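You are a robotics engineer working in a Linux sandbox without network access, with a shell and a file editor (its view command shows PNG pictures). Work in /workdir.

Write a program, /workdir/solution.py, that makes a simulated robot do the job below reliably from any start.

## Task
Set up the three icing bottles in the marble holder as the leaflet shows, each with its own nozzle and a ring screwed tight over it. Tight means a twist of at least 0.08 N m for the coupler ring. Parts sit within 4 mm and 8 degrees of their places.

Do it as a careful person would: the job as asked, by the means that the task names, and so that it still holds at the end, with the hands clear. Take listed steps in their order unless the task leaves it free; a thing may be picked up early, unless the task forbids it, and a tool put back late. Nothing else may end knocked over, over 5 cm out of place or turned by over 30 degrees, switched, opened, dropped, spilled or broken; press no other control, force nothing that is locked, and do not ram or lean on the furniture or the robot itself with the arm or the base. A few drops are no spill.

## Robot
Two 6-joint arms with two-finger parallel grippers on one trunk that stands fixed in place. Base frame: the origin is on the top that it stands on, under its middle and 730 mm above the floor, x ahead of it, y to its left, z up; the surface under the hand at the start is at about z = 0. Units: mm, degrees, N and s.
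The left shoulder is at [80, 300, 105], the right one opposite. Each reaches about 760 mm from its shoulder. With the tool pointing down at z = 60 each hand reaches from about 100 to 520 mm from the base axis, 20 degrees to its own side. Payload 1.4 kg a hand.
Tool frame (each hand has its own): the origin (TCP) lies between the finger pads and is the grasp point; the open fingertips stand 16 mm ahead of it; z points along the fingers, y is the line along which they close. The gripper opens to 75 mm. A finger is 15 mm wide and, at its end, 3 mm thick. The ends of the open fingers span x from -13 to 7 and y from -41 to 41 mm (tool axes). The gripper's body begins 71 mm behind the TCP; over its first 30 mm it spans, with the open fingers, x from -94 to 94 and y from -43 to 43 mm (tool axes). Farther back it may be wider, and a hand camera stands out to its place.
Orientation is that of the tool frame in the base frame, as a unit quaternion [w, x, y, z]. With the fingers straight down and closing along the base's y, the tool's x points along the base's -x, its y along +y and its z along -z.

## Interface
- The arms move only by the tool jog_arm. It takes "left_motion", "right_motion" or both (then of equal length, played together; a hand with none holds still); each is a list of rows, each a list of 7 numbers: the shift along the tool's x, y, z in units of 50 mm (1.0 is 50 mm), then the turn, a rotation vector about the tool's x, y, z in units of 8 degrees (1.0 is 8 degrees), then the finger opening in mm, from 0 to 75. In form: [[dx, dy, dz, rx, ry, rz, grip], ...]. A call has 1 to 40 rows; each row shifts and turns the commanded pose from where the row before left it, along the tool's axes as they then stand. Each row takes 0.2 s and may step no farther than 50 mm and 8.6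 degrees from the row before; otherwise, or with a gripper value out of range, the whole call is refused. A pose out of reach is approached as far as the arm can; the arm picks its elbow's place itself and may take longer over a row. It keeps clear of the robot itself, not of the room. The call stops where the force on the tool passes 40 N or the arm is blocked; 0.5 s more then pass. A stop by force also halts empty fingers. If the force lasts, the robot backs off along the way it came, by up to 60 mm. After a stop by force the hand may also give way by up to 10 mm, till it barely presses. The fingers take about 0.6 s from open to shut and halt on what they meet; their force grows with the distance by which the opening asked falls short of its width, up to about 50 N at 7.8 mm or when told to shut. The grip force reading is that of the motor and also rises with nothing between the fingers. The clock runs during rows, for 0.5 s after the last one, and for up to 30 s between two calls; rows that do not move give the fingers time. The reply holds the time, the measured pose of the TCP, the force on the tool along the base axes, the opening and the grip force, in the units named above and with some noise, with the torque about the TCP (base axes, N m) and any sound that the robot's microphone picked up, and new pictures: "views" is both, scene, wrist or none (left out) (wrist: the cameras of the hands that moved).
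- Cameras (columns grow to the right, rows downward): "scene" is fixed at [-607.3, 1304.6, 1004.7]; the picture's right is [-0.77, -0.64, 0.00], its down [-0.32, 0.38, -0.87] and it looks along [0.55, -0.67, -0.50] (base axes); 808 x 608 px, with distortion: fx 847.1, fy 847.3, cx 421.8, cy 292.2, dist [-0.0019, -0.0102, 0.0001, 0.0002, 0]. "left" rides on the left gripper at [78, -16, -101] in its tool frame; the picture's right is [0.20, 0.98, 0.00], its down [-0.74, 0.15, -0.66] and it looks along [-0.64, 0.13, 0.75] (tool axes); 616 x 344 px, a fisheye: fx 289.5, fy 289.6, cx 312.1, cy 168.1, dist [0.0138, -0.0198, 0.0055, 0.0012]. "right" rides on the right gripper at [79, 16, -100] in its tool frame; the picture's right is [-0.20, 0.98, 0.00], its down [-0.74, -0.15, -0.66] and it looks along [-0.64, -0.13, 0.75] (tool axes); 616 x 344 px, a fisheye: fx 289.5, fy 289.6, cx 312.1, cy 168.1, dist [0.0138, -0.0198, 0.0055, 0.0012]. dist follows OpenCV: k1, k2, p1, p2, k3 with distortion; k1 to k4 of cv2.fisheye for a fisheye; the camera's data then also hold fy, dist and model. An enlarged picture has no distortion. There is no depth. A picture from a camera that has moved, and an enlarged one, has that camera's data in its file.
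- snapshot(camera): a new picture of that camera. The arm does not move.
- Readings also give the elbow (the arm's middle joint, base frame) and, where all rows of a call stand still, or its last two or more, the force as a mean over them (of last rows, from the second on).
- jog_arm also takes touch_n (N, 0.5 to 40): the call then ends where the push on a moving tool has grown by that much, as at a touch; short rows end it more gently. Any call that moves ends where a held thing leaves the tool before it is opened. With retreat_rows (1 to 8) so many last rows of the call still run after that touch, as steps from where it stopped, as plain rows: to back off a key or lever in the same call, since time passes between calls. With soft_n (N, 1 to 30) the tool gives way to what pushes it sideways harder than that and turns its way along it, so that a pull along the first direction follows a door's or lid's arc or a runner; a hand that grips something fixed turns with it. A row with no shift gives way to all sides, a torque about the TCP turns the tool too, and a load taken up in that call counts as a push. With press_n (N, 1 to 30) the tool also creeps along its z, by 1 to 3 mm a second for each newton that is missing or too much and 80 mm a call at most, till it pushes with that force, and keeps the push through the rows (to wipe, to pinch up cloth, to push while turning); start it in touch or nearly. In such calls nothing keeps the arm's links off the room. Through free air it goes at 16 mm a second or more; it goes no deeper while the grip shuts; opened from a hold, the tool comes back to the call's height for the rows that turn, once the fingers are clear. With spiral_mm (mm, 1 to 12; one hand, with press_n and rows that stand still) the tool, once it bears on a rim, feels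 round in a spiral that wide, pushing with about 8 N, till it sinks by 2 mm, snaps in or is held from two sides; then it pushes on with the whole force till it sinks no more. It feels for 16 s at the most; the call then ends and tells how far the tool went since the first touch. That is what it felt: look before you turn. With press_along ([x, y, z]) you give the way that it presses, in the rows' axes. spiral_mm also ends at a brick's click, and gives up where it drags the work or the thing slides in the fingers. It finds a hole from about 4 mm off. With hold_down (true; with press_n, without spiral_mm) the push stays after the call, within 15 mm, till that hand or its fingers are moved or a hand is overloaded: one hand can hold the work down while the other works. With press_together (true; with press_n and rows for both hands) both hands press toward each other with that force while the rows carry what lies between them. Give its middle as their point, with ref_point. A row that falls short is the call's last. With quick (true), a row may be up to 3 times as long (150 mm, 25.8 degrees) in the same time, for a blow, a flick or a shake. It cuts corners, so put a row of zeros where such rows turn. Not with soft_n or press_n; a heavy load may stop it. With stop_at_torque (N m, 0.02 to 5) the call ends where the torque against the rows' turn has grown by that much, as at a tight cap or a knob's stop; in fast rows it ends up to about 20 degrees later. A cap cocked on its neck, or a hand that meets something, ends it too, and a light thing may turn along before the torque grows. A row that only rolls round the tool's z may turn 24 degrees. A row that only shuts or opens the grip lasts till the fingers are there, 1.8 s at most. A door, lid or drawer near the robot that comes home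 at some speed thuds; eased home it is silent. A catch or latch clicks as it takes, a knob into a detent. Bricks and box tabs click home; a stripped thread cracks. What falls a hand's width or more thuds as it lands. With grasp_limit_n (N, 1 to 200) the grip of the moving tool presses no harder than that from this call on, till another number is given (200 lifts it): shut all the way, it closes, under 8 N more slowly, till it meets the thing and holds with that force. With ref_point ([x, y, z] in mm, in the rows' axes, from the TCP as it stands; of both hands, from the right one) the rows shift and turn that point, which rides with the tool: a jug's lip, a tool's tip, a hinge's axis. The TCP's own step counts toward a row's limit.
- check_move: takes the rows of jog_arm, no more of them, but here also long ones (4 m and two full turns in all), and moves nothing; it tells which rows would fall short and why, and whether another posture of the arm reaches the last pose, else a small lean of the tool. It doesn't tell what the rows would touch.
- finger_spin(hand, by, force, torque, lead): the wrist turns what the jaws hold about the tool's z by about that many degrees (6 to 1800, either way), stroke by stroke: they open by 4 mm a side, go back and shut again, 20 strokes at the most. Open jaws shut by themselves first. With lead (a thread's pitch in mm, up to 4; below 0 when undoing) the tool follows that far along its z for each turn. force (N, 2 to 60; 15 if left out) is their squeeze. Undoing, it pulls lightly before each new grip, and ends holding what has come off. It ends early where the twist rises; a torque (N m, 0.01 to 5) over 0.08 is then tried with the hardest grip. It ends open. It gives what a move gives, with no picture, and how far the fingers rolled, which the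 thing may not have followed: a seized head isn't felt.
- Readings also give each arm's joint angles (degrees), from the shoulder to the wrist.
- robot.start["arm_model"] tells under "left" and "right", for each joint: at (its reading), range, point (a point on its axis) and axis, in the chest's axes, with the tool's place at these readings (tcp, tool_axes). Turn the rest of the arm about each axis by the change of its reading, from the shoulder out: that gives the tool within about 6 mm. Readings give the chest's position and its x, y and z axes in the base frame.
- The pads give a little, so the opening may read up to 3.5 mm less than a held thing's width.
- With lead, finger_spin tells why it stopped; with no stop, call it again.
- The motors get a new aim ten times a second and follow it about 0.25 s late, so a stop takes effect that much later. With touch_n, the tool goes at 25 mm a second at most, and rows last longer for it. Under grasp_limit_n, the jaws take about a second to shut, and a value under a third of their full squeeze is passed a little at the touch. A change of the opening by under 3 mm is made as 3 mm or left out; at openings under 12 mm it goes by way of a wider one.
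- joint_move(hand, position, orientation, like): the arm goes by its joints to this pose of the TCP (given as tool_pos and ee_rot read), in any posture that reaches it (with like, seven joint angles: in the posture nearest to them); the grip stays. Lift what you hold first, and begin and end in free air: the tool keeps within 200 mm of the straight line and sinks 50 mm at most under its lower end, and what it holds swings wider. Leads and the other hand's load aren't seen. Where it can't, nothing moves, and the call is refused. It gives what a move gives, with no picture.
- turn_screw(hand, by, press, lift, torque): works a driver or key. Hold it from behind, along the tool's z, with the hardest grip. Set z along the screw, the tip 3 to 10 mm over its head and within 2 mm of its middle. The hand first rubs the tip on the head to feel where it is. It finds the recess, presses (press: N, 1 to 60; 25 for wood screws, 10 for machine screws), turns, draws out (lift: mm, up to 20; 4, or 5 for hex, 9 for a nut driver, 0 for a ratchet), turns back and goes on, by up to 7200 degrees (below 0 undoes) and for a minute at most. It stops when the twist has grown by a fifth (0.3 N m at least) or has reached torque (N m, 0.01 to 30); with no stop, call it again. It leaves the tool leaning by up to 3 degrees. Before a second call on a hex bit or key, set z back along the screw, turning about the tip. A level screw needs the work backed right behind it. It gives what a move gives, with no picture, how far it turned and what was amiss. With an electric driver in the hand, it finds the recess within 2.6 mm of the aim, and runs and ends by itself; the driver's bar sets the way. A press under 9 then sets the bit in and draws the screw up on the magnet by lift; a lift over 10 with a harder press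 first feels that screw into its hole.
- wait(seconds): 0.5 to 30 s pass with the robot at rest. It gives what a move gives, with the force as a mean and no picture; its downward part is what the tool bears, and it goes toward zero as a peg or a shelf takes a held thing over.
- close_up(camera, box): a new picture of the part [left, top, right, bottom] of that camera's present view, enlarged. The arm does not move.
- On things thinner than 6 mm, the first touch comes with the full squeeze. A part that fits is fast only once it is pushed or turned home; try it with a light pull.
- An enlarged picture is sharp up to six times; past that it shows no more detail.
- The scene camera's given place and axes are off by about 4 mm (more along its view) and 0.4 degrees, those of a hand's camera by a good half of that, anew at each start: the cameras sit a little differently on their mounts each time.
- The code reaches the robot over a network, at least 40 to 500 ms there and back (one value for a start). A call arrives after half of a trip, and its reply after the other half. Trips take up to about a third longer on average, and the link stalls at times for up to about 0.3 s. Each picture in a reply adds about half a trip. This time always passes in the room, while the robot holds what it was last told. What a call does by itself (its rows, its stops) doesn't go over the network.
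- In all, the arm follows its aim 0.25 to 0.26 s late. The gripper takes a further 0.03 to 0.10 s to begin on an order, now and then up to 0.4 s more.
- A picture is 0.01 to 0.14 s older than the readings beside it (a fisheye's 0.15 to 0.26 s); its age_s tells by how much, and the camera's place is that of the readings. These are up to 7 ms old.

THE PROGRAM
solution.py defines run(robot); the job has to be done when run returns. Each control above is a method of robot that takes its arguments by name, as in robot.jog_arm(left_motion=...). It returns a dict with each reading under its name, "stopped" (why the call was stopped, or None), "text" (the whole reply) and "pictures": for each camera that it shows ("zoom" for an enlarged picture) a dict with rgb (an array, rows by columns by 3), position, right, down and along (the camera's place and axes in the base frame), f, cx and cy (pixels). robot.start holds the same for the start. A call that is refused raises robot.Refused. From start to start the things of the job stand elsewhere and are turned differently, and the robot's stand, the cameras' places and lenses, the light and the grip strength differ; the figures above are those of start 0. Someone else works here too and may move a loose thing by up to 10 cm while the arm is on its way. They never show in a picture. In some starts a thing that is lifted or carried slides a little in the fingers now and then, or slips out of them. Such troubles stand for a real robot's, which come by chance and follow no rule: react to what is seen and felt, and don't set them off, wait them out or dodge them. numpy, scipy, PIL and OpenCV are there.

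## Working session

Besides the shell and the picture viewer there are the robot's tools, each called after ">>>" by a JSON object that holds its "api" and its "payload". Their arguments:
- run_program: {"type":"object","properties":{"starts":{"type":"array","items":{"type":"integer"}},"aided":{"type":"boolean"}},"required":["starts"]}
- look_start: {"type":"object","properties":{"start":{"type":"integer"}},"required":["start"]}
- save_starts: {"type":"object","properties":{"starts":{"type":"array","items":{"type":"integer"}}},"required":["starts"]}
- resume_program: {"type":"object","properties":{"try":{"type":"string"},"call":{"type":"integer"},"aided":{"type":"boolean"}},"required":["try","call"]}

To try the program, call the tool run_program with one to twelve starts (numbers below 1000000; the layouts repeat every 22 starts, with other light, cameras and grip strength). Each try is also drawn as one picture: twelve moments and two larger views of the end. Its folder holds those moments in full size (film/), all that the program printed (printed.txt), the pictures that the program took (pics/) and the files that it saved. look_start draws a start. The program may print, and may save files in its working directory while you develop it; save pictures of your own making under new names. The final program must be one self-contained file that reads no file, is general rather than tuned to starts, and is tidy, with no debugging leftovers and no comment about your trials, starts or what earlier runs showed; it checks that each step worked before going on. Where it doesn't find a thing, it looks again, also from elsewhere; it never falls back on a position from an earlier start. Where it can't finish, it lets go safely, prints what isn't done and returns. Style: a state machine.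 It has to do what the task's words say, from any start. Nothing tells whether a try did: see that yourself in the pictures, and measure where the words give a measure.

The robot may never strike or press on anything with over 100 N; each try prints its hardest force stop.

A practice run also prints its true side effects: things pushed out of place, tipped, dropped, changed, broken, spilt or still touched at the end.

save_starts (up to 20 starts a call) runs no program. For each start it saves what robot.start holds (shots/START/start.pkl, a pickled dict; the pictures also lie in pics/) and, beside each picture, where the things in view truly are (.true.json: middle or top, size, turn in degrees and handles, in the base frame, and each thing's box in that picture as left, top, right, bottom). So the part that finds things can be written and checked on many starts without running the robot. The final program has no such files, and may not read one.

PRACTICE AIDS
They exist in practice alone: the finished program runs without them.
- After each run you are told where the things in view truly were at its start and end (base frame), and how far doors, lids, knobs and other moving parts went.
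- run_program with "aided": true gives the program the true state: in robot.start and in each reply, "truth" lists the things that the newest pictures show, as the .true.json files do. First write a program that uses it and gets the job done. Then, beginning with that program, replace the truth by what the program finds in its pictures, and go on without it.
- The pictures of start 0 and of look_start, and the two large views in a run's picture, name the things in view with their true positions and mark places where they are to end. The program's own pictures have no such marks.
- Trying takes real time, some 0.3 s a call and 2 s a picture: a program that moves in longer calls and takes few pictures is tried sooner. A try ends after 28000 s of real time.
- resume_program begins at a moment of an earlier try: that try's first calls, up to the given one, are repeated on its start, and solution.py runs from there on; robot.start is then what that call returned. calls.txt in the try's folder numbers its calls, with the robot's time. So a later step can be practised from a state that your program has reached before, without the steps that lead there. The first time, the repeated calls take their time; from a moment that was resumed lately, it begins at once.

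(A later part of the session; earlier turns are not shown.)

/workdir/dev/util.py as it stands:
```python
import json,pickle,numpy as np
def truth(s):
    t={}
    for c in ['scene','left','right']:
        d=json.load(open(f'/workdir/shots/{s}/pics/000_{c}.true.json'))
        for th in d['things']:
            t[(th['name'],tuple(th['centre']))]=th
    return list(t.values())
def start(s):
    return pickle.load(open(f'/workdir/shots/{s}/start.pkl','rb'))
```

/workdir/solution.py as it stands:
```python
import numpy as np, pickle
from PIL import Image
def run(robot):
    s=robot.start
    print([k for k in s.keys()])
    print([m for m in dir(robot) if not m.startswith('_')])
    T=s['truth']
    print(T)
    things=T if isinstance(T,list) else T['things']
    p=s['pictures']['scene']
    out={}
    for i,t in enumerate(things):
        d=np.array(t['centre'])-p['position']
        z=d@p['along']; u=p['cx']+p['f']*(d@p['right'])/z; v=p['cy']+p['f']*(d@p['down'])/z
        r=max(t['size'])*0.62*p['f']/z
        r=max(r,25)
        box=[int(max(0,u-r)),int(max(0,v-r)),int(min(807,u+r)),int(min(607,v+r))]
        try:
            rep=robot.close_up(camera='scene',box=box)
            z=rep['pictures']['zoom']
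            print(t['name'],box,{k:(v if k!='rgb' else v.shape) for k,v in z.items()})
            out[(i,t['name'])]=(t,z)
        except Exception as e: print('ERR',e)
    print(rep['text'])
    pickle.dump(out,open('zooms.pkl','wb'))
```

View /workdir/out/parts.png

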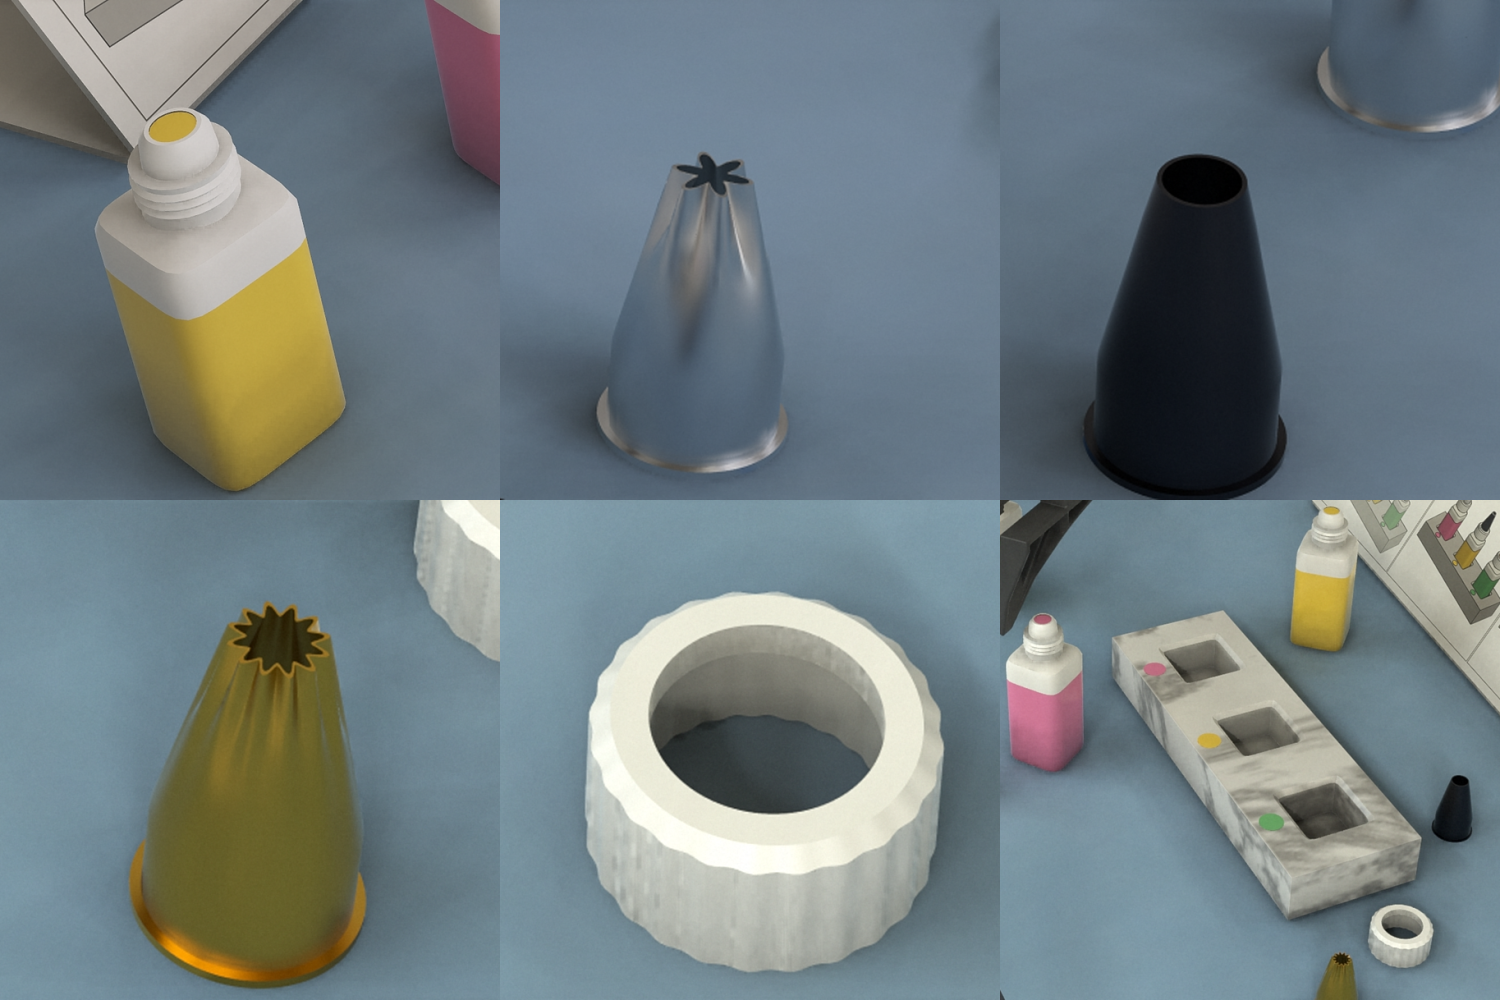

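View /workdir/out/leaf.png

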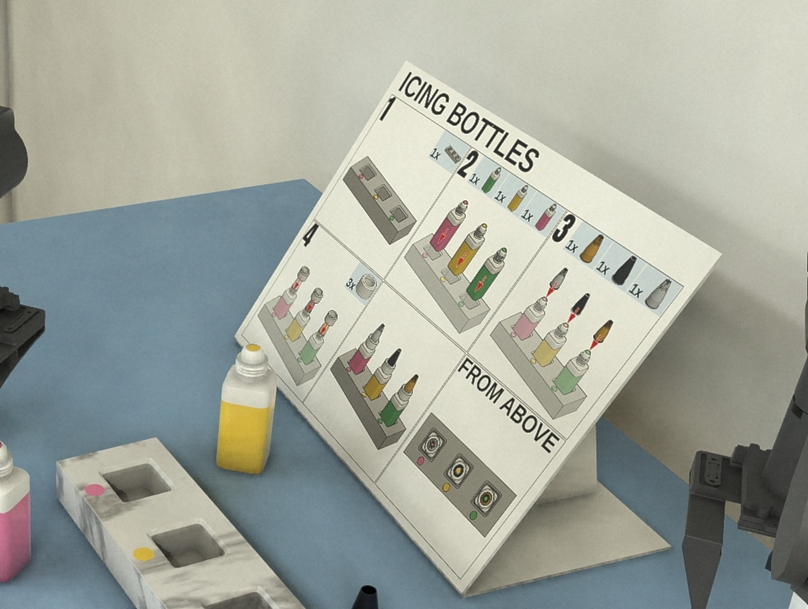

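```bash
cd /workdir/dev; cat > k0.py <<'EOF'
from util import *
from scipy.spatial.transform import Rotation as Rot
np.set_printoptions(precision=2,suppress=True,linewidth=200)
def home(m,qh):
    # move model to given joint angles; return points, axes, tcp, R
    P=np.array(m['point'],float);A=np.array(m['axis'],float);t=np.array(m['tcp'],float);R=np.array(m['tool_axes'],float).T
    for j in range(7):
        if j==2: continue
        a=A[j]/np.linalg.norm(A[j])
        r=Rot.from_rotvec(a*np.radians(qh[j]-m['at'][j])).as_matrix()
        P[j+1:]=(P[j+1:]-P[j])@r.T+P[j];A[j+1:]=A[j+1:]@r.T;t=r@(t-P[j])+P[j];R=r@R
    return P,A,t,R
for h in ['left','right']:
    L=[home(start(s)['arm_model'][h],[0,0,0,90,0,90,0]) for s in range(40)]
    for i,n in enumerate(['P','A','t','R']):
        X=np.array([l[i] for l in L]); print(h,n,'\n',X.mean(0),'sd',X.std(0).max())
for s in range(22):
    T=truth(s); hd=[t for t in T if 'holder' in t['name']][0]
    c=np.array(hd['centre'][:2]);a=np.radians(hd['yaw']);u=np.array([np.cos(a),np.sin(a)])
    D=lambda p:'%d/%d'%(np.hypot(p[0]-60,p[1]-300),np.hypot(p[0]-60,p[1]+300))
    print(s,'pock',[D(c+k*88*u) for k in(-1,0,1)],'bot',[D(t['centre']) for t in T if 'icing' in t['name']],'noz',[D(t['centre']) for t in T if 'noz' in t['name']],'ring',[D(t['centre']) for t in T if 'ring' in t['name']])
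EOF
python3 k0.py | tr -d "'"
```

```text
left P 
 [[ 60.   300.   -40.9 ]
 [ 80.   299.96  -0.  ]
 [ 80.   299.96  -0.  ]
 [ 79.98 299.97 264.03]
 [324.98 299.98 324.04]
 [398.99 300.   363.54]
 [434.28 299.99 324.04]] sd 0.05011073160301096
left A 
 [[ 0.  0. -1.]
 [ 0.  1.  0.]
 [ 0.  0.  0.]
 [ 0.  1.  0.]
 [ 0.  1.  0.]
 [-0.  0.  1.]
 [-1.  0. -0.]] sd 8.564120795127797e-05
left t 
 [565.28 300.   280.04] sd 0.046617786455858276
left R 
 [[ 0.  0.  1.]
 [-0.  1. -0.]
 [-1. -0.  0.]] sd 8.564120795127811e-05
right P 
 [[  60.   -300.    -40.9 ]
 [  80.   -299.96   -0.  ]
 [  80.   -299.96   -0.  ]
 [  79.99 -299.97  264.03]
 [ 324.99 -299.97  324.04]
 [ 399.   -299.99  363.54]
 [ 434.3  -300.    324.03]] sd 0.06528655839453225
right A 
 [[ 0.  0.  1.]
 [-0.  1.  0.]
 [ 0.  0.  0.]
 [-0.  1.  0.]
 [-0.  1.  0.]
 [-0.  0. -1.]
 [ 1.  0. -0.]] sd 9.898172308540136e-05
right t 
 [ 565.3  -300.    280.03] sd 0.07231493568913165
right R 
 [[-0. -0.  1.]
 [-0.  1.  0.]
 [-1. -0. -0.]] sd 9.898172308540136e-05
0 pock [381/528, 356/604, 352/684] bot [397/818, 305/817, 477/655] noz [242/406, 538/336, 589/304] ring [479/731, 647/581, 393/390]
1 pock [278/706, 296/638, 338/575] bot [299/805, 530/873, 481/633] noz [473/269, 668/362, 382/418] ring [785/511, 593/499, 535/441]
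2 pock [387/529, 306/552, 230/587] bot [521/790, 472/839, 696/860] noz [405/214, 310/398, 405/295] ring [417/417, 371/270, 526/331]
3 pock [256/446, 344/424, 432/419] bot [588/771, 382/639, 456/586] noz [237/378, 282/365, 525/309] ring [340/262, 464/237, 401/304]
4 pock [300/511, 386/500, 474/504] bot [595/916, 649/825, 550/821] noz [505/421, 388/653, 457/334] ring [446/632, 507/132, 292/423]
5 pock [353/580, 265/567, 177/568] bot [227/698, 443/835, 303/854] noz [650/324, 605/497, 444/495] ring [571/376, 505/476, 304/406]
6 pock [342/475, 325/560, 331/646] bot [410/872, 334/766, 500/819] noz [565/403, 467/583, 609/284] ring [454/395, 633/409, 456/324]
7 pock [462/634, 434/546, 422/458] bot [348/632, 594/692, 502/829] noz [277/630, 518/455, 386/334] ring [438/363, 593/233, 317/323]
8 pock [523/755, 442/680, 365/610] bot [421/896, 590/962, 247/724] noz [559/470, 718/450, 575/336] ring [377/495, 470/582, 586/419]
9 pock [349/491, 262/488, 176/499] bot [380/923, 299/699, 397/809] noz [570/353, 457/563, 536/520] ring [413/327, 464/415, 455/645]
10 pock [642/342, 622/413, 613/490] bot [758/727, 906/660, 528/546] noz [371/345, 358/272, 562/189] ring [422/216, 415/432, 421/193]
11 pock [394/616, 361/529, 347/442] bot [387/737, 499/644, 509/558] noz [503/316, 362/295, 418/192] ring [272/579, 446/427, 511/456]
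12 pock [238/489, 307/538, 383/596] bot [360/797, 211/803, 380/729] noz [470/539, 547/396, 573/449] ring [636/422, 414/471, 421/211]
13 pock [562/596, 528/508, 508/420] bot [583/739, 493/846, 424/617] noz [382/278, 406/329, 437/552] ring [338/282, 454/179, 308/577]
14 pock [252/531, 297/612, 358/695] bot [542/929, 394/570, 657/985] noz [291/315, 490/310, 368/318] ring [229/426, 537/232, 446/558]
15 pock [536/495, 601/575, 671/658] bot [572/767, 710/864, 754/767] noz [239/364, 320/505, 271/407] ring [450/731, 487/388, 392/514]
16 pock [432/666, 345/617, 260/577] bot [272/692, 359/724, 465/833] noz [452/217, 628/345, 496/562] ring [381/477, 348/333, 337/414]
17 pock [239/526, 322/559, 407/603] bot [460/729, 617/789, 604/931] noz [408/328, 418/187, 408/234] ring [660/158, 472/348, 499/143]
18 pock [329/702, 324/620, 341/540] bot [269/803, 496/929, 442/649] noz [657/386, 427/481, 661/483] ring [458/388, 538/584]
19 pock [473/513, 497/601, 534/688] bot [432/785, 476/732, 727/983] noz [473/295, 334/593, 515/229] ring [401/300, 447/180, 290/404]
20 pock [223/627, 281/575, 352/533] bot [439/844, 444/943, 480/1008] noz [629/351, 429/474, 654/469] ring [519/452, 560/540, 359/361]
21 pock [545/520, 478/447, 419/380] bot [718/629, 825/750, 627/455] noz [292/483, 365/534, 460/236] ring [183/473, 526/291, 459/141]
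```

```bash
cd /workdir; cat > dev/kin.py <<'EOF'
import numpy as np
from scipy.spatial.transform import Rotation as Rot
SIDE={'left':1.0,'right':-1.0}
UPPER,FORE_X,FORE_Z,WRIST,HAND,CRANK=264.0,245.0,60.0,74.0,166.3,44.0
FORE=np.hypot(FORE_X,FORE_Z); FORE_A=np.arctan2(FORE_Z,FORE_X)
TOOL0=np.array([[0,0,1.],[0,1,0],[-1,0,0]])
def rot(axis,a):
    a=np.asarray(a,float); c,s=np.cos(a),np.sin(a)
    R=np.zeros(a.shape+(3,3)); i,j=(axis+1)%3,(axis+2)%3
    R[...,axis,axis]=1;R[...,i,i]=c;R[...,j,j]=c;R[...,j,i]=s;R[...,i,j]=-s
    return R
def from_reading(h,q):
    s=SIDE[h]
    return np.radians([-s*q[0],q[1],q[3]-90,q[4],s*(q[5]-90),-s*q[6]])
AX=(2,1,1,1,2,0)
LINK=np.array([[20,0,105.],[0,0,UPPER],[FORE_X,0,FORE_Z],[WRIST,0,0],[0,0,0],[HAND,0,-CRANK]])
def chain(h,q):
    q=np.asarray(q,float)
    p=np.zeros(q.shape[:-1]+(3,))+[60,300*SIDE[h],0];R=np.eye(3);Ps=[];Rs=[]
    for j in range(6):
        R=R@rot(AX[j],q[...,j]);Ps.append(p);Rs.append(R);p=p+R@LINK[j]
    Ps.append(p);Rs.append(R@TOOL0)
    return Ps,Rs
def fk(h,q):
    P,R=chain(h,q);return P[-1],R[-1]
def ik(h,p,R):
    p=np.asarray(p,float)
    W=p-HAND*R[...,2]-CRANK*R[...,0]-[60,300*SIDE[h],105]
    yaw=np.arctan2(W[...,1],W[...,0])
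    M=rot(2,-yaw)@R@TOOL0.T
    wy=np.arcsin(np.clip(M[...,1,0],-1,1));pitch=np.arctan2(-M[...,2,0],M[...,0,0])
    pitch=np.where(pitch<-np.pi/2,pitch+2*np.pi,pitch)
    roll=np.arctan2(-M[...,1,2],M[...,1,1])
    r=np.hypot(W[...,0],W[...,1])-20-WRIST*np.cos(pitch);z=W[...,2]+WRIST*np.sin(pitch)
    d=np.hypot(r,z)
    with np.errstate(invalid='ignore'):
        bend=np.arccos((d*d-UPPER**2-FORE**2)/(2*UPPER*FORE))
    sh=np.arctan2(r,z)-np.arctan2(FORE*np.sin(bend),UPPER+FORE*np.cos(bend))
    el=bend+FORE_A-np.pi/2
    return np.stack([yaw,sh,el,pitch-sh-el,wy,roll],-1)
def toolR(az,tilt):
    return rot(2,np.radians(az))@rot(1,np.radians(90-np.asarray(tilt,float)))@TOOL0
def quatR(q): return Rot.from_quat([q[1],q[2],q[3],q[0]]).as_matrix()
def rows_between(p0,R0,p1,R1,g):
    return list(R0.T@(p1-p0)/50)+list(np.degrees(Rot.from_matrix(R0.T@R1).as_rotvec())/8)+[g]
def joint_rows(h,q0,q1,g,step=30,ang=6):
    n=1
    while True:
        P,R=fk(h,np.linspace(q0,q1,n+1))
        rows=np.array([rows_between(P[i],R[i],P[i+1],R[i+1],g) for i in range(n)])
        if np.linalg.norm(rows[:,:3],axis=1).max()*50<=step and np.linalg.norm(rows[:,3:6],axis=1).max()*8<=ang: return rows.tolist()
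        n+=1
EOF
cat > dev/e1.py <<'EOF'
import pickle,os
def run(robot):
    np.set_printoptions(precision=1,suppress=True,linewidth=200)
    f=open('log.txt','w')
    def P(*a): print(*a,file=f,flush=True)
    P(os.getcwd(),os.path.exists('/workdir/dev/kin.py'))
    h='right'; r=robot.start
    q=from_reading(h,r[h+'_joint angles']); 
    P(fk(h,q)[0],r[h+'_tool_pos'])
    def show(tag,r,q):
        qa=from_reading(h,r[h+'_joint angles'])
        P(tag,r['clock'],'cmd',fk(h,q)[0],'got',np.array(r[h+'_tool_pos']),'dq',np.degrees(qa-q),'F',r[h+'_ft_force'],r[h+'_wrist_torque'],r['stopped'])
    def go(p,az,t,tag):
        nonlocal q
        q1=ik(h,p,toolR(az,t))
        r=robot.jog_arm(**{h+'_motion':joint_rows(h,q,q1,75)}); q=q1
        show(tag,r,q); return r
    r=go([350,-300,150],0,0,'a'); P(r['text'])
    for i in range(3): go([350,-300,150],0,0,'still')
    for i in range(8): go([351+i,-300,150],0,0,'x+')
    for i in range(12): go([357-i,-300,150],0,0,'x-')
    for i in range(8): go([346,-299+i,150],0,0,'y+')
    for i in range(12): go([346,-293-i,150],0,0,'y-')
    for i in range(8): go([346,-304,149-i],0,0,'z-')
    for i in range(12): go([346,-304,143+i],0,0,'z+')
    go([600,-300,200],0,50,'far')
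    go([600,-300,200],0,50,'still')
    go([600,-300,170],0,50,'down')
    go([600,-300,200],0,50,'up')
    go([600,-270,200],0,50,'left')
    go([600,-300,200],0,50,'right')
    r=robot.wait(seconds=3); show('wait',r,q)
    go([350,-300,150],0,0,'back')
    r=robot.wait(seconds=3); show('wait',r,q)
    P(robot.check_move(right_motion=[[0,0,-5,0,0,0,75]]))
EOF
cat dev/kin.py dev/e1.py > solution.py
```

```text
(no output)
```

>>> {"api": "run_program", "payload": {"starts": [16]}}

```text
start 16: the program ran to its end; ended at 69 s after 74 calls; force stops 0; side effects: none; picture: runs/004_start16/film.png
truly, at the start (base frame, mm): marble bottle holder middle [396.0, 218.0, 19.0], turned 178.0 degrees; pink icing bottle middle [330.0, 338.0, 56.0], turned -50.0 degrees; silver star nozzle middle [197.0, -131.0, 21.0], turned -175.0 degrees; yellow icing bottle middle [418.0, 330.0, 56.0], turned 169.0 degrees; black round nozzle middle [398.0, -230.0, 21.0], turned 91.0 degrees; green icing bottle middle [515.0, 398.0, 56.0], turned 68.0 degrees; gold fluted nozzle middle [494.0, 58.0, 21.0], turned -90.0 degrees; coupler ring middle [363.0, 69.0, 9.0], turned -176.0 degrees; coupler ring middle [222.0, -8.0, 9.0], turned 96.0 degrees; coupler ring middle [285.0, 48.0, 9.0], turned -27.0 degrees; leaflet middle [696.0, 208.0, 133.0], turned -91.0 degrees
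truly, at the end (base frame, mm): marble bottle holder middle [396.0, 218.0, 19.0], turned 178.0 degrees; pink icing bottle middle [330.0, 338.0, 56.0], turned -50.0 degrees; silver star nozzle middle [197.0, -131.0, 21.0], turned -175.0 degrees; yellow icing bottle middle [418.0, 330.0, 56.0], turned 169.0 degrees; black round nozzle middle [398.0, -230.0, 21.0], turned 91.0 degrees; green icing bottle middle [515.0, 398.0, 56.0], turned 68.0 degrees; gold fluted nozzle middle [494.0, 58.0, 21.0], turned -90.0 degrees; coupler ring middle [363.0, 69.0, 9.0], turned -176.0 degrees; coupler ring middle [222.0, -8.0, 9.0], turned 96.0 degrees; coupler ring middle [285.0, 48.0, 9.0], turned -27.0 degrees; leaflet middle [696.0, 208.0, 133.0], turned -91.0 degrees
```

```bash
cd /workdir; cat $(ls -d runs/* | tail -1)/log.txt
```

```text
/workdir/runs/004_start16 True
[ 397.1 -296.1  120.4] [397.0, -296.0, 120.6]
a 1.0 cmd [ 350. -300.  150.] got [ 351.7 -298.6  148.6] dq [ 0.1  0.2  0.1 -0.3  0.2  0.4] F [0.1, 0.6, 0.7] [0.01, -0.01, 0.0] None
clock: 1.0
left_tool_pos: [396.0, 297.1, 118.5]
left_ee_rot: [-0.005, -0.001, 1.0, 0.0]
left_ft_force: [0.3, 0.9, -0.3]
left_wrist_torque: [0.02, 0.0, -0.01]
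left_finger_gap: 75.0
left_gripper_force: 0.1
left_joint angles: [0.5, 24.9, 0.0, 75.8, 80.0, 90.0, 0.6]
left_elbow: [191.1, 298.9, 344.8]
right_tool_pos: [351.7, -298.6, 148.6]
right_ee_rot: [0.001, 0.003, 1.0, 0.002]
right_ft_force: [0.1, 0.6, 0.7]
right_wrist_torque: [0.01, -0.01, 0.0]
right_finger_gap: 75.0
right_gripper_force: 0.0
right_joint angles: [0.1, 14.1, 0.0, 83.3, 82.5, 89.8, 0.4]
right_elbow: [143.9, -300.0, 361.0]
right joints allow a turn about the tool's z of: [120.0, -120.0]
chest position: [-0.1, 0.1, 105.0]
chest axes: [[1.0, 0.0, 0.0], [0.0, 1.0, 0.0], [0.0, 0.0, 1.0]]
still 1.8 cmd [ 350. -300.  150.] got [ 351.5 -298.6  148.6] dq [ 0.1  0.2  0.1 -0.3  0.3  0.4] F [0.4, 0.6, 1.0] [0.03, 0.0, 0.01] None
still 2.6 cmd [ 350. -300.  150.] got [ 351.5 -298.6  148.6] dq [ 0.1  0.2  0.1 -0.3  0.3  0.4] F [1.5, -0.3, -0.2] [0.02, 0.04, 0.01] None
still 3.7 cmd [ 350. -300.  150.] got [ 351.5 -298.6  148.6] dq [ 0.1  0.2  0.1 -0.3  0.3  0.4] F [1.4, -0.1, 0.4] [0.03, -0.02, -0.03] None
x+ 4.5 cmd [ 351. -300.  150.] got [ 351.4 -298.6  148.6] dq [ 0.1 -0.   0.3 -0.4  0.2  0.4] F [1.0, 0.2, 0.6] [-0.01, 0.02, -0.04] None
x+ 5.3 cmd [ 352. -300.  150.] got [ 350.7 -298.6  148.9] dq [ 0.1 -0.3  0.6 -0.3  0.2  0.4] F [-1.5, 0.4, -0.5] [0.03, -0.05, -0.03] None
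x+ 6.1 cmd [ 353. -300.  150.] got [ 350.7 -298.7  149. ] dq [ 0.1 -0.5  0.9 -0.3  0.2  0.4] F [-0.2, -0.2, -0.5] [0.05, 0.0, 0.03] None
x+ 6.9 cmd [ 354. -300.  150.] got [ 352.5 -298.6  150.3] dq [ 0.1 -0.7  0.7 -0.4  0.2  0.4] F [-1.4, -1.0, -1.1] [-0.02, -0.02, 0.0] None
x+ 7.7 cmd [ 355. -300.  150.] got [ 353.5 -298.5  150.7] dq [ 0.1 -0.8  0.7 -0.4  0.2  0.4] F [-2.0, -0.3, -0.2] [0.06, 0.01, -0.01] None
x+ 8.5 cmd [ 356. -300.  150.] got [ 354.7 -298.7  151.1] dq [ 0.1 -0.7  0.5 -0.3  0.2  0.4] F [-1.3, -1.1, -0.8] [0.05, -0.02, -0.02] None
x+ 9.3 cmd [ 357. -300.  150.] got [ 354.9 -299.   150.8] dq [ 0.  -0.8  0.8 -0.4  0.2  0.3] F [-1.3, 0.7, -0.6] [0.05, 0.01, -0.01] None
x+ 10.1 cmd [ 358. -300.  150.] got [ 355.9 -298.6  150.6] dq [ 0.  -0.8  0.8 -0.3  0.2  0.3] F [-1.3, 0.5, -0.8] [-0.02, -0.02, 0.0] None
x- 10.9 cmd [ 357. -300.  150.] got [ 355.9 -298.6  150.6] dq [ 0.  -0.5  0.5 -0.3  0.2  0.3] F [-0.5, 0.2, -0.7] [0.0, -0.02, 0.02] None
x- 11.7 cmd [ 356. -300.  150.] got [ 356.  -298.5  150.7] dq [ 0.1 -0.3  0.2 -0.2  0.2  0.3] F [-0.7, -0.1, 0.2] [0.02, -0.04, -0.01] None
x- 12.5 cmd [ 355. -300.  150.] got [ 356.  -298.5  150.7] dq [ 0.1 -0.1 -0.1 -0.2  0.2  0.3] F [-0.4, 0.4, -0.4] [0.01, 0.0, -0.02] None
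x- 13.4 cmd [ 354. -300.  150.] got [ 355.4 -299.1  150.2] dq [ 0.   0.2 -0.2 -0.2  0.3  0.3] F [0.4, 0.0, -0.4] [0.02, 0.01, -0.02] None
x- 14.2 cmd [ 353. -300.  150.] got [ 355.5 -298.7  150.2] dq [ 0.1  0.3 -0.5 -0.1  0.3  0.3] F [0.3, -0.5, -0.1] [0.01, -0.03, -0.02] None
x- 15.0 cmd [ 352. -300.  150.] got [ 354.5 -298.5  149.1] dq [ 0.1  0.5 -0.5 -0.1  0.3  0.3] F [0.5, 0.6, 0.3] [0.0, -0.03, 0.0] None
x- 15.8 cmd [ 351. -300.  150.] got [ 354.2 -298.7  148.8] dq [ 0.1  0.8 -0.8 -0.   0.3  0.3] F [1.3, 0.7, 0.9] [0.0, -0.01, -0.04] None
x- 16.6 cmd [ 350. -300.  150.] got [ 351.2 -298.2  148.5] dq [ 0.1  0.5 -0.2  0.1  0.3  0.3] F [2.2, 0.3, 0.7] [0.01, -0.03, -0.01] None
x- 17.4 cmd [ 349. -300.  150.] got [ 351.2 -298.3  148.4] dq [ 0.1  0.7 -0.5  0.1  0.3  0.3] F [0.7, 0.5, 0.5] [0.07, 0.02, 0.02] None
x- 18.2 cmd [ 348. -300.  150.] got [ 350.1 -298.8  149. ] dq [ 0.1  0.8 -0.6  0.2  0.3  0.3] F [1.1, -0.2, 0.2] [0.01, 0.03, -0.03] None
x- 19.1 cmd [ 347. -300.  150.] got [ 349.1 -298.5  149. ] dq [ 0.1  0.8 -0.7  0.2  0.2  0.3] F [1.4, -0.4, 1.0] [-0.02, 0.01, 0.03] None
x- 19.9 cmd [ 346. -300.  150.] got [ 348.1 -298.   149.1] dq [ 0.2  0.8 -0.7  0.3  0.2  0.3] F [1.9, 0.1, 1.9] [0.0, 0.0, -0.03] None
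y+ 20.7 cmd [ 346. -299.  150.] got [ 347.4 -298.2  148.9] dq [ 0.   0.7 -0.5  0.3  0.2  0.1] F [1.5, 0.9, 0.5] [0.0, 0.02, 0.0] None
y+ 21.5 cmd [ 346. -298.  150.] got [ 347.4 -298.3  148.9] dq [-0.1  0.7 -0.5  0.3  0.2 -0. ] F [1.1, 0.4, 0.1] [0.02, -0.01, 0.0] None
y+ 22.3 cmd [ 346. -297.  150.] got [ 346.8 -297.3  148.3] dq [-0.2  0.6 -0.3  0.1  0.3 -0.1] F [1.4, 0.1, 0.1] [0.01, 0.02, 0.04] None
y+ 23.1 cmd [ 346. -296.  150.] got [ 346.9 -296.6  148.3] dq [-0.2  0.6 -0.3  0.2  0.3 -0.2] F [0.8, -0.7, 0.9] [-0.02, 0.02, -0.05] None
y+ 23.9 cmd [ 346. -295.  150.] got [ 346.7 -295.   148.3] dq [-0.2  0.6 -0.3  0.2  0.3 -0.2] F [0.9, 0.3, 0.0] [-0.02, 0.0, -0.02] None
y+ 24.8 cmd [ 346. -294.  150.] got [ 346.7 -294.6  148.3] dq [-0.2  0.6 -0.3  0.2  0.3 -0.2] F [0.6, -0.9, -0.4] [0.01, -0.02, 0.01] None
y+ 25.6 cmd [ 346. -293.  150.] got [ 346.5 -292.9  148.3] dq [-0.1  0.6 -0.3  0.2  0.3 -0.1] F [-0.6, -0.4, 0.3] [-0.01, 0.01, 0.05] None
y+ 26.4 cmd [ 346. -292.  150.] got [ 346.6 -292.5  148.4] dq [-0.3  0.6 -0.3  0.2  0.3 -0.3] F [0.2, 0.1, -0.2] [0.05, -0.02, 0.02] None
y- 27.2 cmd [ 346. -293.  150.] got [ 346.6 -292.8  148.4] dq [-0.1  0.6 -0.2  0.2  0.3 -0.1] F [0.9, -0.1, -0.6] [0.0, -0.02, 0.0] None
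y- 28.0 cmd [ 346. -294.  150.] got [ 346.6 -293.4  148.4] dq [-0.1  0.6 -0.3  0.2  0.3  0.1] F [0.9, -0.1, 0.0] [0.02, 0.0, -0.01] None
y- 28.8 cmd [ 346. -295.  150.] got [ 346.6 -293.4  148.4] dq [ 0.   0.6 -0.3  0.2  0.3  0.2] F [0.6, -0.1, 0.4] [0.04, 0.02, 0.01] None
y- 29.6 cmd [ 346. -296.  150.] got [ 346.6 -294.2  148. ] dq [ 0.1  0.5 -0.1  0.1  0.3  0.3] F [0.3, -0.3, -1.3] [0.01, 0.01, -0.02] None
y- 30.4 cmd [ 346. -297.  150.] got [ 346.5 -295.2  148. ] dq [ 0.2  0.5 -0.1  0.1  0.2  0.4] F [0.4, 0.6, 0.6] [0.0, -0.04, -0.03] None
y- 31.3 cmd [ 346. -298.  150.] got [ 346.3 -296.1  148.3] dq [ 0.2  0.5 -0.1  0.1  0.2  0.5] F [0.4, 0.2, -0.4] [-0.01, 0.01, -0.05] None
y- 32.1 cmd [ 346. -299.  150.] got [ 346.6 -296.9  148.1] dq [ 0.2  0.5 -0.1  0.1  0.2  0.5] F [0.3, 0.7, 0.0] [0.05, 0.02, -0.04] None
y- 32.9 cmd [ 346. -300.  150.] got [ 346.5 -298.4  148.3] dq [ 0.1  0.5 -0.1  0.1  0.2  0.4] F [1.0, -0.1, -0.1] [0.01, 0.01, -0.01] None
y- 33.7 cmd [ 346. -301.  150.] got [ 346.5 -298.9  148.3] dq [ 0.3  0.5 -0.1  0.1  0.2  0.5] F [0.8, -0.5, -0.4] [0.01, -0.03, -0.06] None
y- 34.5 cmd [ 346. -302.  150.] got [ 346.6 -300.3  148.3] dq [ 0.1  0.5 -0.1  0.1  0.2  0.4] F [1.0, 0.3, 1.3] [-0.01, -0.02, 0.0] None
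y- 35.3 cmd [ 346. -303.  150.] got [ 346.6 -300.3  148.3] dq [ 0.3  0.5 -0.1  0.1  0.2  0.6] F [0.3, 0.1, -0.7] [-0.03, 0.01, -0.02] None
y- 36.1 cmd [ 346. -304.  150.] got [ 346.3 -302.2  148.2] dq [ 0.2  0.5 -0.1  0.1  0.2  0.5] F [-0.1, -0.3, 0.2] [-0.03, -0.01, 0.0] None
z- 36.9 cmd [ 346. -304.  149.] got [ 346.8 -302.6  147.4] dq [ 0.1  0.5 -0.1  0.1  0.2  0.4] F [1.7, -0.8, 0.6] [0.0, 0.0, -0.02] None
z- 37.7 cmd [ 346. -304.  148.] got [ 346.8 -302.4  146.6] dq [ 0.1  0.6 -0.2  0.1  0.2  0.4] F [1.8, -0.9, 1.3] [0.0, 0.02, -0.02] None
z- 38.5 cmd [ 346. -304.  147.] got [ 346.9 -302.7  145.8] dq [ 0.1  0.6 -0.4  0.2  0.2  0.4] F [0.6, -0.1, 0.7] [0.01, 0.02, 0.01] None
z- 39.4 cmd [ 346. -304.  146.] got [ 346.8 -302.5  145.3] dq [ 0.1  0.6 -0.5  0.3  0.2  0.4] F [1.7, 0.9, 0.8] [-0.01, 0.02, 0.01] None
z- 40.2 cmd [ 346. -304.  145.] got [ 347.2 -302.6  144.7] dq [ 0.1  0.6 -0.6  0.3  0.2  0.4] F [1.0, 0.6, 0.3] [0.03, -0.02, -0.01] None
z- 41.0 cmd [ 346. -304.  144.] got [ 347.3 -302.6  142.9] dq [ 0.1  0.6 -0.4  0.3  0.2  0.4] F [0.6, -0.8, 0.4] [0.01, 0.05, 0.0] None
z- 41.8 cmd [ 346. -304.  143.] got [ 347.3 -302.6  142.9] dq [ 0.1  0.7 -0.7  0.5  0.2  0.4] F [1.1, -0.8, 0.4] [0.0, 0.0, 0.01] None
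z- 42.6 cmd [ 346. -304.  142.] got [ 346.8 -302.3  141.7] dq [ 0.2  0.6 -0.5  0.4  0.2  0.4] F [1.7, 0.1, -0.5] [0.05, 0.04, 0.03] None
z+ 43.4 cmd [ 346. -304.  143.] got [ 346.6 -302.6  141.8] dq [ 0.1  0.6 -0.4  0.2  0.2  0.4] F [0.0, 0.2, -0.3] [0.04, -0.02, -0.04] None
z+ 44.2 cmd [ 346. -304.  144.] got [ 346.7 -302.5  141.8] dq [ 0.1  0.5 -0.1 -0.   0.2  0.4] F [0.7, -0.4, -0.1] [0.02, -0.04, -0.02] None
z+ 45.0 cmd [ 346. -304.  145.] got [ 346.5 -302.8  142.1] dq [ 0.1  0.5  0.1 -0.3  0.2  0.3] F [0.9, -0.6, 0.5] [0.01, 0.0, 0.0] None
z+ 45.9 cmd [ 346. -304.  146.] got [ 345.6 -302.4  142.3] dq [ 0.1  0.4  0.4 -0.2  0.2  0.4] F [1.3, 0.1, -0.1] [0.04, 0.01, 0.02] None
z+ 46.7 cmd [ 346. -304.  147.] got [ 345.3 -302.4  143.3] dq [ 0.1  0.5  0.4 -0.2  0.2  0.4] F [-0.3, -0.5, -0.2] [0.02, 0.0, 0.02] None
z+ 47.5 cmd [ 346. -304.  148.] got [ 345.8 -302.8  144.7] dq [ 0.1  0.5  0.4 -0.2  0.2  0.3] F [0.2, -0.2, 0.3] [0.04, -0.02, -0.03] None
z+ 48.3 cmd [ 346. -304.  149.] got [ 345.7 -302.8  145.1] dq [ 0.1  0.4  0.6 -0.3  0.2  0.3] F [-1.5, 1.2, -0.6] [0.03, 0.0, -0.01] None
z+ 49.1 cmd [ 346. -304.  150.] got [ 345.9 -302.9  146.9] dq [ 0.1  0.4  0.3 -0.2  0.2  0.3] F [-0.2, -0.4, -0.6] [-0.01, 0.02, -0.01] None
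z+ 49.9 cmd [ 346. -304.  151.] got [ 345.1 -302.5  147.2] dq [ 0.1  0.4  0.6 -0.3  0.2  0.3] F [0.2, 0.0, -0.4] [-0.01, -0.01, 0.0] None
z+ 50.7 cmd [ 346. -304.  152.] got [ 345.6 -302.9  148.7] dq [ 0.1  0.4  0.4 -0.2  0.2  0.3] F [-2.0, -0.5, -0.1] [0.02, -0.03, -0.01] None
z+ 51.5 cmd [ 346. -304.  153.] got [ 345.4 -302.6  149.2] dq [ 0.1  0.3  0.6 -0.3  0.2  0.3] F [-0.8, 0.6, 0.6] [0.04, -0.01, 0.0] None
z+ 52.3 cmd [ 346. -304.  154.] got [ 344.9 -303.3  150.8] dq [-0.   0.3  0.6 -0.2  0.2  0.3] F [0.5, -0.3, -1.0] [0.01, 0.01, 0.0] None
far 54.7 cmd [ 600. -300.  200.] got [ 597.6 -301.7  200.8] dq [-0.2 -0.3  0.2  0.4  0.2 -0.3] F [0.2, -0.1, 1.0] [-0.01, 0.08, 0.05] None
still 55.6 cmd [ 600. -300.  200.] got [ 598.2 -301.8  201.5] dq [-0.2 -0.3  0.2  0.2  0.2 -0.3] F [-1.4, -0.6, 0.0] [0.0, 0.01, -0.04] None
down 56.4 cmd [ 600. -300.  170.] got [ 600.2 -302.7  165. ] dq [-0.3  0.5 -0.   0.1  0.2 -0.3] F [1.2, -0.1, 0.0] [0.02, 0.05, -0.01] None
up 57.2 cmd [ 600. -300.  200.] got [ 600.5 -301.3  199.6] dq [-0.2 -0.3  0.9 -1.   0.2 -0.3] F [-1.9, -0.5, -0.7] [-0.01, -0.02, 0.0] None
left 58.0 cmd [ 600. -270.  200.] got [ 599.6 -268.3  201.3] dq [ 0.1 -0.4  0.5 -0.6  0.3 -0.2] F [-3.6, -0.2, -1.9] [-0.05, -0.05, 0.06] None
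right 58.8 cmd [ 600. -300.  200.] got [ 600.8 -299.   203.2] dq [ 0.2 -0.1 -0.3 -0.1 -0.5  0.3] F [0.9, 0.4, 0.3] [0.01, 0.03, 0.0] None
wait 62.4 cmd [ 600. -300.  200.] got [ 600.8 -299.9  203.1] dq [ 0.1 -0.  -0.3 -0.1 -0.5  0.3] F [-0.1, -0.1, 0.6] [-0.04, -0.03, -0.04] None
back 64.8 cmd [ 350. -300.  150.] got [ 353.8 -300.4  149.1] dq [ 0.   0.8 -0.8 -0.  -0.2  0.3] F [0.8, 0.6, -0.1] [0.0, -0.02, 0.01] None
wait 68.5 cmd [ 350. -300.  150.] got [ 353.7 -300.4  149.1] dq [ 0.   0.8 -0.7 -0.  -0.2  0.3] F [0.9, 0.2, 0.4] [-0.03, -0.01, -0.01] None
{'stopped': None, 'text': 'right hand would fall short: row 1 (row 1: joint 4 at its end (1 is at the shoulder); short by 230.0 mm and 0.0 degrees; no clear posture reaches the last pose from here)', 'right hand would fall short': 'row 1 (row 1: joint 4 at its end (1 is at the shoulder); short by 230.0 mm and 0.0 degrees; no clear posture reaches the last pose from here)', 'pictures': {}}
```

```bash
cd /workdir; cat > dev/e2.py <<'EOF'
import pickle,os
def run(robot):
    r=robot.start; T=r['truth']; sc=r['pictures']['scene']
    D={'truth':T,'zoom':{},'poses':[],'scene':sc}
    def zoom(c,rad):
        d=np.array(c)-sc['position'];z=d@sc['along']
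        u=sc['cx']+sc['f']*(d@sc['right'])/z; v=sc['cy']+sc['f']*(d@sc['down'])/z; s=rad*sc['f']/z
        try: return robot.close_up(camera='scene',box=[int(max(0,u-s*1.33)),int(max(0,v-s)),int(min(807,u+s*1.33)),int(min(607,v+s))])['pictures']['zoom']
        except Exception as e: return None
    Q={h:from_reading(h,r[h+'_joint angles']) for h in SIDE}
    def go(h,q1,g=75,**k):
        rows=joint_rows(h,Q[h],q1,g)+[[0]*6+[g]]*2;Q[h]=q1
        while len(rows)>40: robot.jog_arm(**{h+'_motion':rows[:30]});rows=rows[30:]
        return robot.jog_arm(**{h+'_motion':rows},**k)
    park={h:np.radians([SIDE[h]*30,-20,0,70,0,0]) for h in SIDE}
    for h in SIDE: go(h,np.radians([0,-5,0,75,0,0]));go(h,park[h])
    D['scene2']=robot.snapshot(camera='scene')['pictures']['scene']
    hd=T[0];c=np.array(hd['centre']);a=np.radians(hd['yaw']);u=np.array([np.cos(a),np.sin(a),0])
    for i,t in enumerate(T): D['zoom'][i]=zoom(t['centre'],max(t['size'])*(0.45 if i==0 else 0.7)+8)
    for k in(-1,0,1): D['zoom']['p%d'%k]=zoom(c+k*88*u+[0,0,10],55)
    rng=np.random.default_rng(1)
    for h,N in (('left',30),('right',14)):
        n=0
        while n<N:
            q=np.radians(rng.uniform([-80,-30,-50,-30,-70,-110],[80,70,40,85,70,110]))
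            P,R=chain(h,q);p,Rt=P[-1],R[-1]
            cam=p+Rt@[78,-16*SIDE[h],-101];al=Rt@[-.64,.13*SIDE[h],.75]
            d=c-cam;dn=np.linalg.norm(d)
            if not(200<dn<430) or d@al/dn<np.cos(np.radians(22)) or (Rt.T@d)[0]/dn<-0.6: continue
            PP,RR=chain(h,np.linspace(Q[h],q,20))
            pts=np.concatenate([PP[-1],PP[-1]+RR[-1]@[94,0,-101],PP[4]-[0,0,40],PP[3]-[0,0,40]])
            if pts[:,2].min()<150 or pts[:,0].max()>560 or np.hypot(pts[:,0],pts[:,1]).min()<180: continue
            g=75 if n%3 else (30 if n%2 else 0)
            r=go(h,q,g,views='wrist')
            e={'h':h,'q':q,'r':r}
            if n%2==0: e['z']=zoom(p-Rt[:,2]*90,150)
            D['poses'].append(e);n+=1
        go(h,park[h])
    pickle.dump(D,open('data.pkl','wb'))
EOF
cat dev/kin.py dev/e2.py > solution.py
```

```text
(no output)
```

>>> {"api": "run_program", "payload": {"starts": [9,34], "aided": true}}

```text
start 9: the program ran to its end; ended at 209 s after 89 calls; force stops 0; side effects: none; picture: runs/005_start9/film.png
truly, at the start (base frame, mm): marble bottle holder middle [269.0, 141.0, 19.0], turned 152.0 degrees; pink icing bottle middle [307.0, 590.0, 56.0], turned 104.0 degrees; silver star nozzle middle [387.0, -167.0, 21.0], turned 76.0 degrees; yellow icing bottle middle [358.0, 333.0, 56.0], turned 105.0 degrees; black round nozzle middle [467.0, 90.0, 21.0], turned -10.0 degrees; green icing bottle middle [440.0, 415.0, 56.0], turned -85.0 degrees; gold fluted nozzle middle [495.0, -14.0, 21.0], turned -90.0 degrees; coupler ring middle [275.0, -53.0, 9.0], turned -171.0 degrees; coupler ring middle [381.0, -36.0, 9.0], turned 30.0 degrees; coupler ring middle [498.0, 174.0, 9.0], turned -13.0 degrees; leaflet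 middle [725.0, 236.0, 133.0], turned -101.0 degrees
truly, at the end (base frame, mm): marble bottle holder middle [269.0, 141.0, 19.0], turned 152.0 degrees; pink icing bottle middle [307.0, 590.0, 56.0], turned 104.0 degrees; silver star nozzle middle [387.0, -167.0, 21.0], turned 76.0 degrees; yellow icing bottle middle [358.0, 333.0, 56.0], turned 105.0 degrees; black round nozzle middle [467.0, 90.0, 21.0], turned -10.0 degrees; green icing bottle middle [440.0, 415.0, 56.0], turned -85.0 degrees; gold fluted nozzle middle [495.0, -14.0, 21.0], turned -90.0 degrees; coupler ring middle [275.0, -53.0, 9.0], turned -171.0 degrees; coupler ring middle [381.0, -36.0, 9.0], turned 30.0 degrees; coupler ring middle [498.0, 174.0, 9.0], turned -13.0 degrees

start 34: the program ran to its end; ended at 284 s after 88 calls; force stops 0; side effects: none; picture: runs/005_start34/film.png
truly, at the start (base frame, mm): marble bottle holder middle [335.0, 163.0, 19.0], turned 7.0 degrees; pink icing bottle middle [400.0, 421.0, 56.0], turned 1.0 degrees; silver star nozzle middle [463.0, 58.0, 21.0], turned 42.0 degrees; yellow icing bottle middle [126.0, 501.0, 56.0], turned 43.0 degrees; black round nozzle middle [413.0, -119.0, 21.0], turned -17.0 degrees; green icing bottle middle [440.0, 323.0, 56.0], turned -149.0 degrees; gold fluted nozzle middle [465.0, -106.0, 21.0], turned -167.0 degrees; coupler ring middle [468.0, -189.0, 9.0], turned 87.0 degrees; coupler ring middle [384.0, 42.0, 9.0], turned -112.0 degrees; coupler ring middle [155.0, -111.0, 9.0], turned 24.0 degrees; leaflet middle [660.0, 210.0, 133.0], turned -89.0 degrees
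truly, at the end (base frame, mm): marble bottle holder middle [335.0, 163.0, 19.0], turned 7.0 degrees; pink icing bottle middle [400.0, 421.0, 56.0], turned 1.0 degrees; silver star nozzle middle [463.0, 58.0, 21.0], turned 42.0 degrees; yellow icing bottle middle [126.0, 501.0, 56.0], turned 43.0 degrees; black round nozzle middle [413.0, -119.0, 21.0], turned -17.0 degrees; green icing bottle middle [440.0, 323.0, 56.0], turned -149.0 degrees; gold fluted nozzle middle [465.0, -106.0, 21.0], turned -167.0 degrees; coupler ring middle [468.0, -189.0, 9.0], turned 87.0 degrees; coupler ring middle [384.0, 42.0, 9.0], turned -112.0 degrees; coupler ring middle [155.0, -111.0, 9.0], turned 24.0 degrees
```

```bash
cd /workdir/dev; cat >> util.py <<'EOF'
import cv2
from PIL import Image
def montage(ims,cols,path,size=None):
    if size: ims=[cv2.resize(x,size,interpolation=cv2.INTER_AREA) for x in ims]
    h,w=ims[0].shape[:2];rows=(len(ims)+cols-1)//cols
    M=np.zeros((rows*h,cols*w,3),np.uint8)
    for i,x in enumerate(ims): M[i//cols*h:i//cols*h+h,i%cols*w:i%cols*w+w]=x
    Image.fromarray(M).save('/workdir/out/'+path)
EOF
python3 -c "
from util import *
D=pickle.load(open('../runs/005_start9/data.pkl','rb'))
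montage([e['z']['rgb'] for e in D['poses'] if e.get('z')][:12],4,'a.png',(404,304))
montage([e['r']['pictures'][e['h']]['rgb'] for e in D['poses']][:6],2,'b.png')
E=pickle.load(open('../runs/005_start34/data.pkl','rb'))
montage([D['zoom']['p0']['rgb'],E['zoom']['p0']['rgb']],2,'c.png')
"
```

```text
(no output)
```

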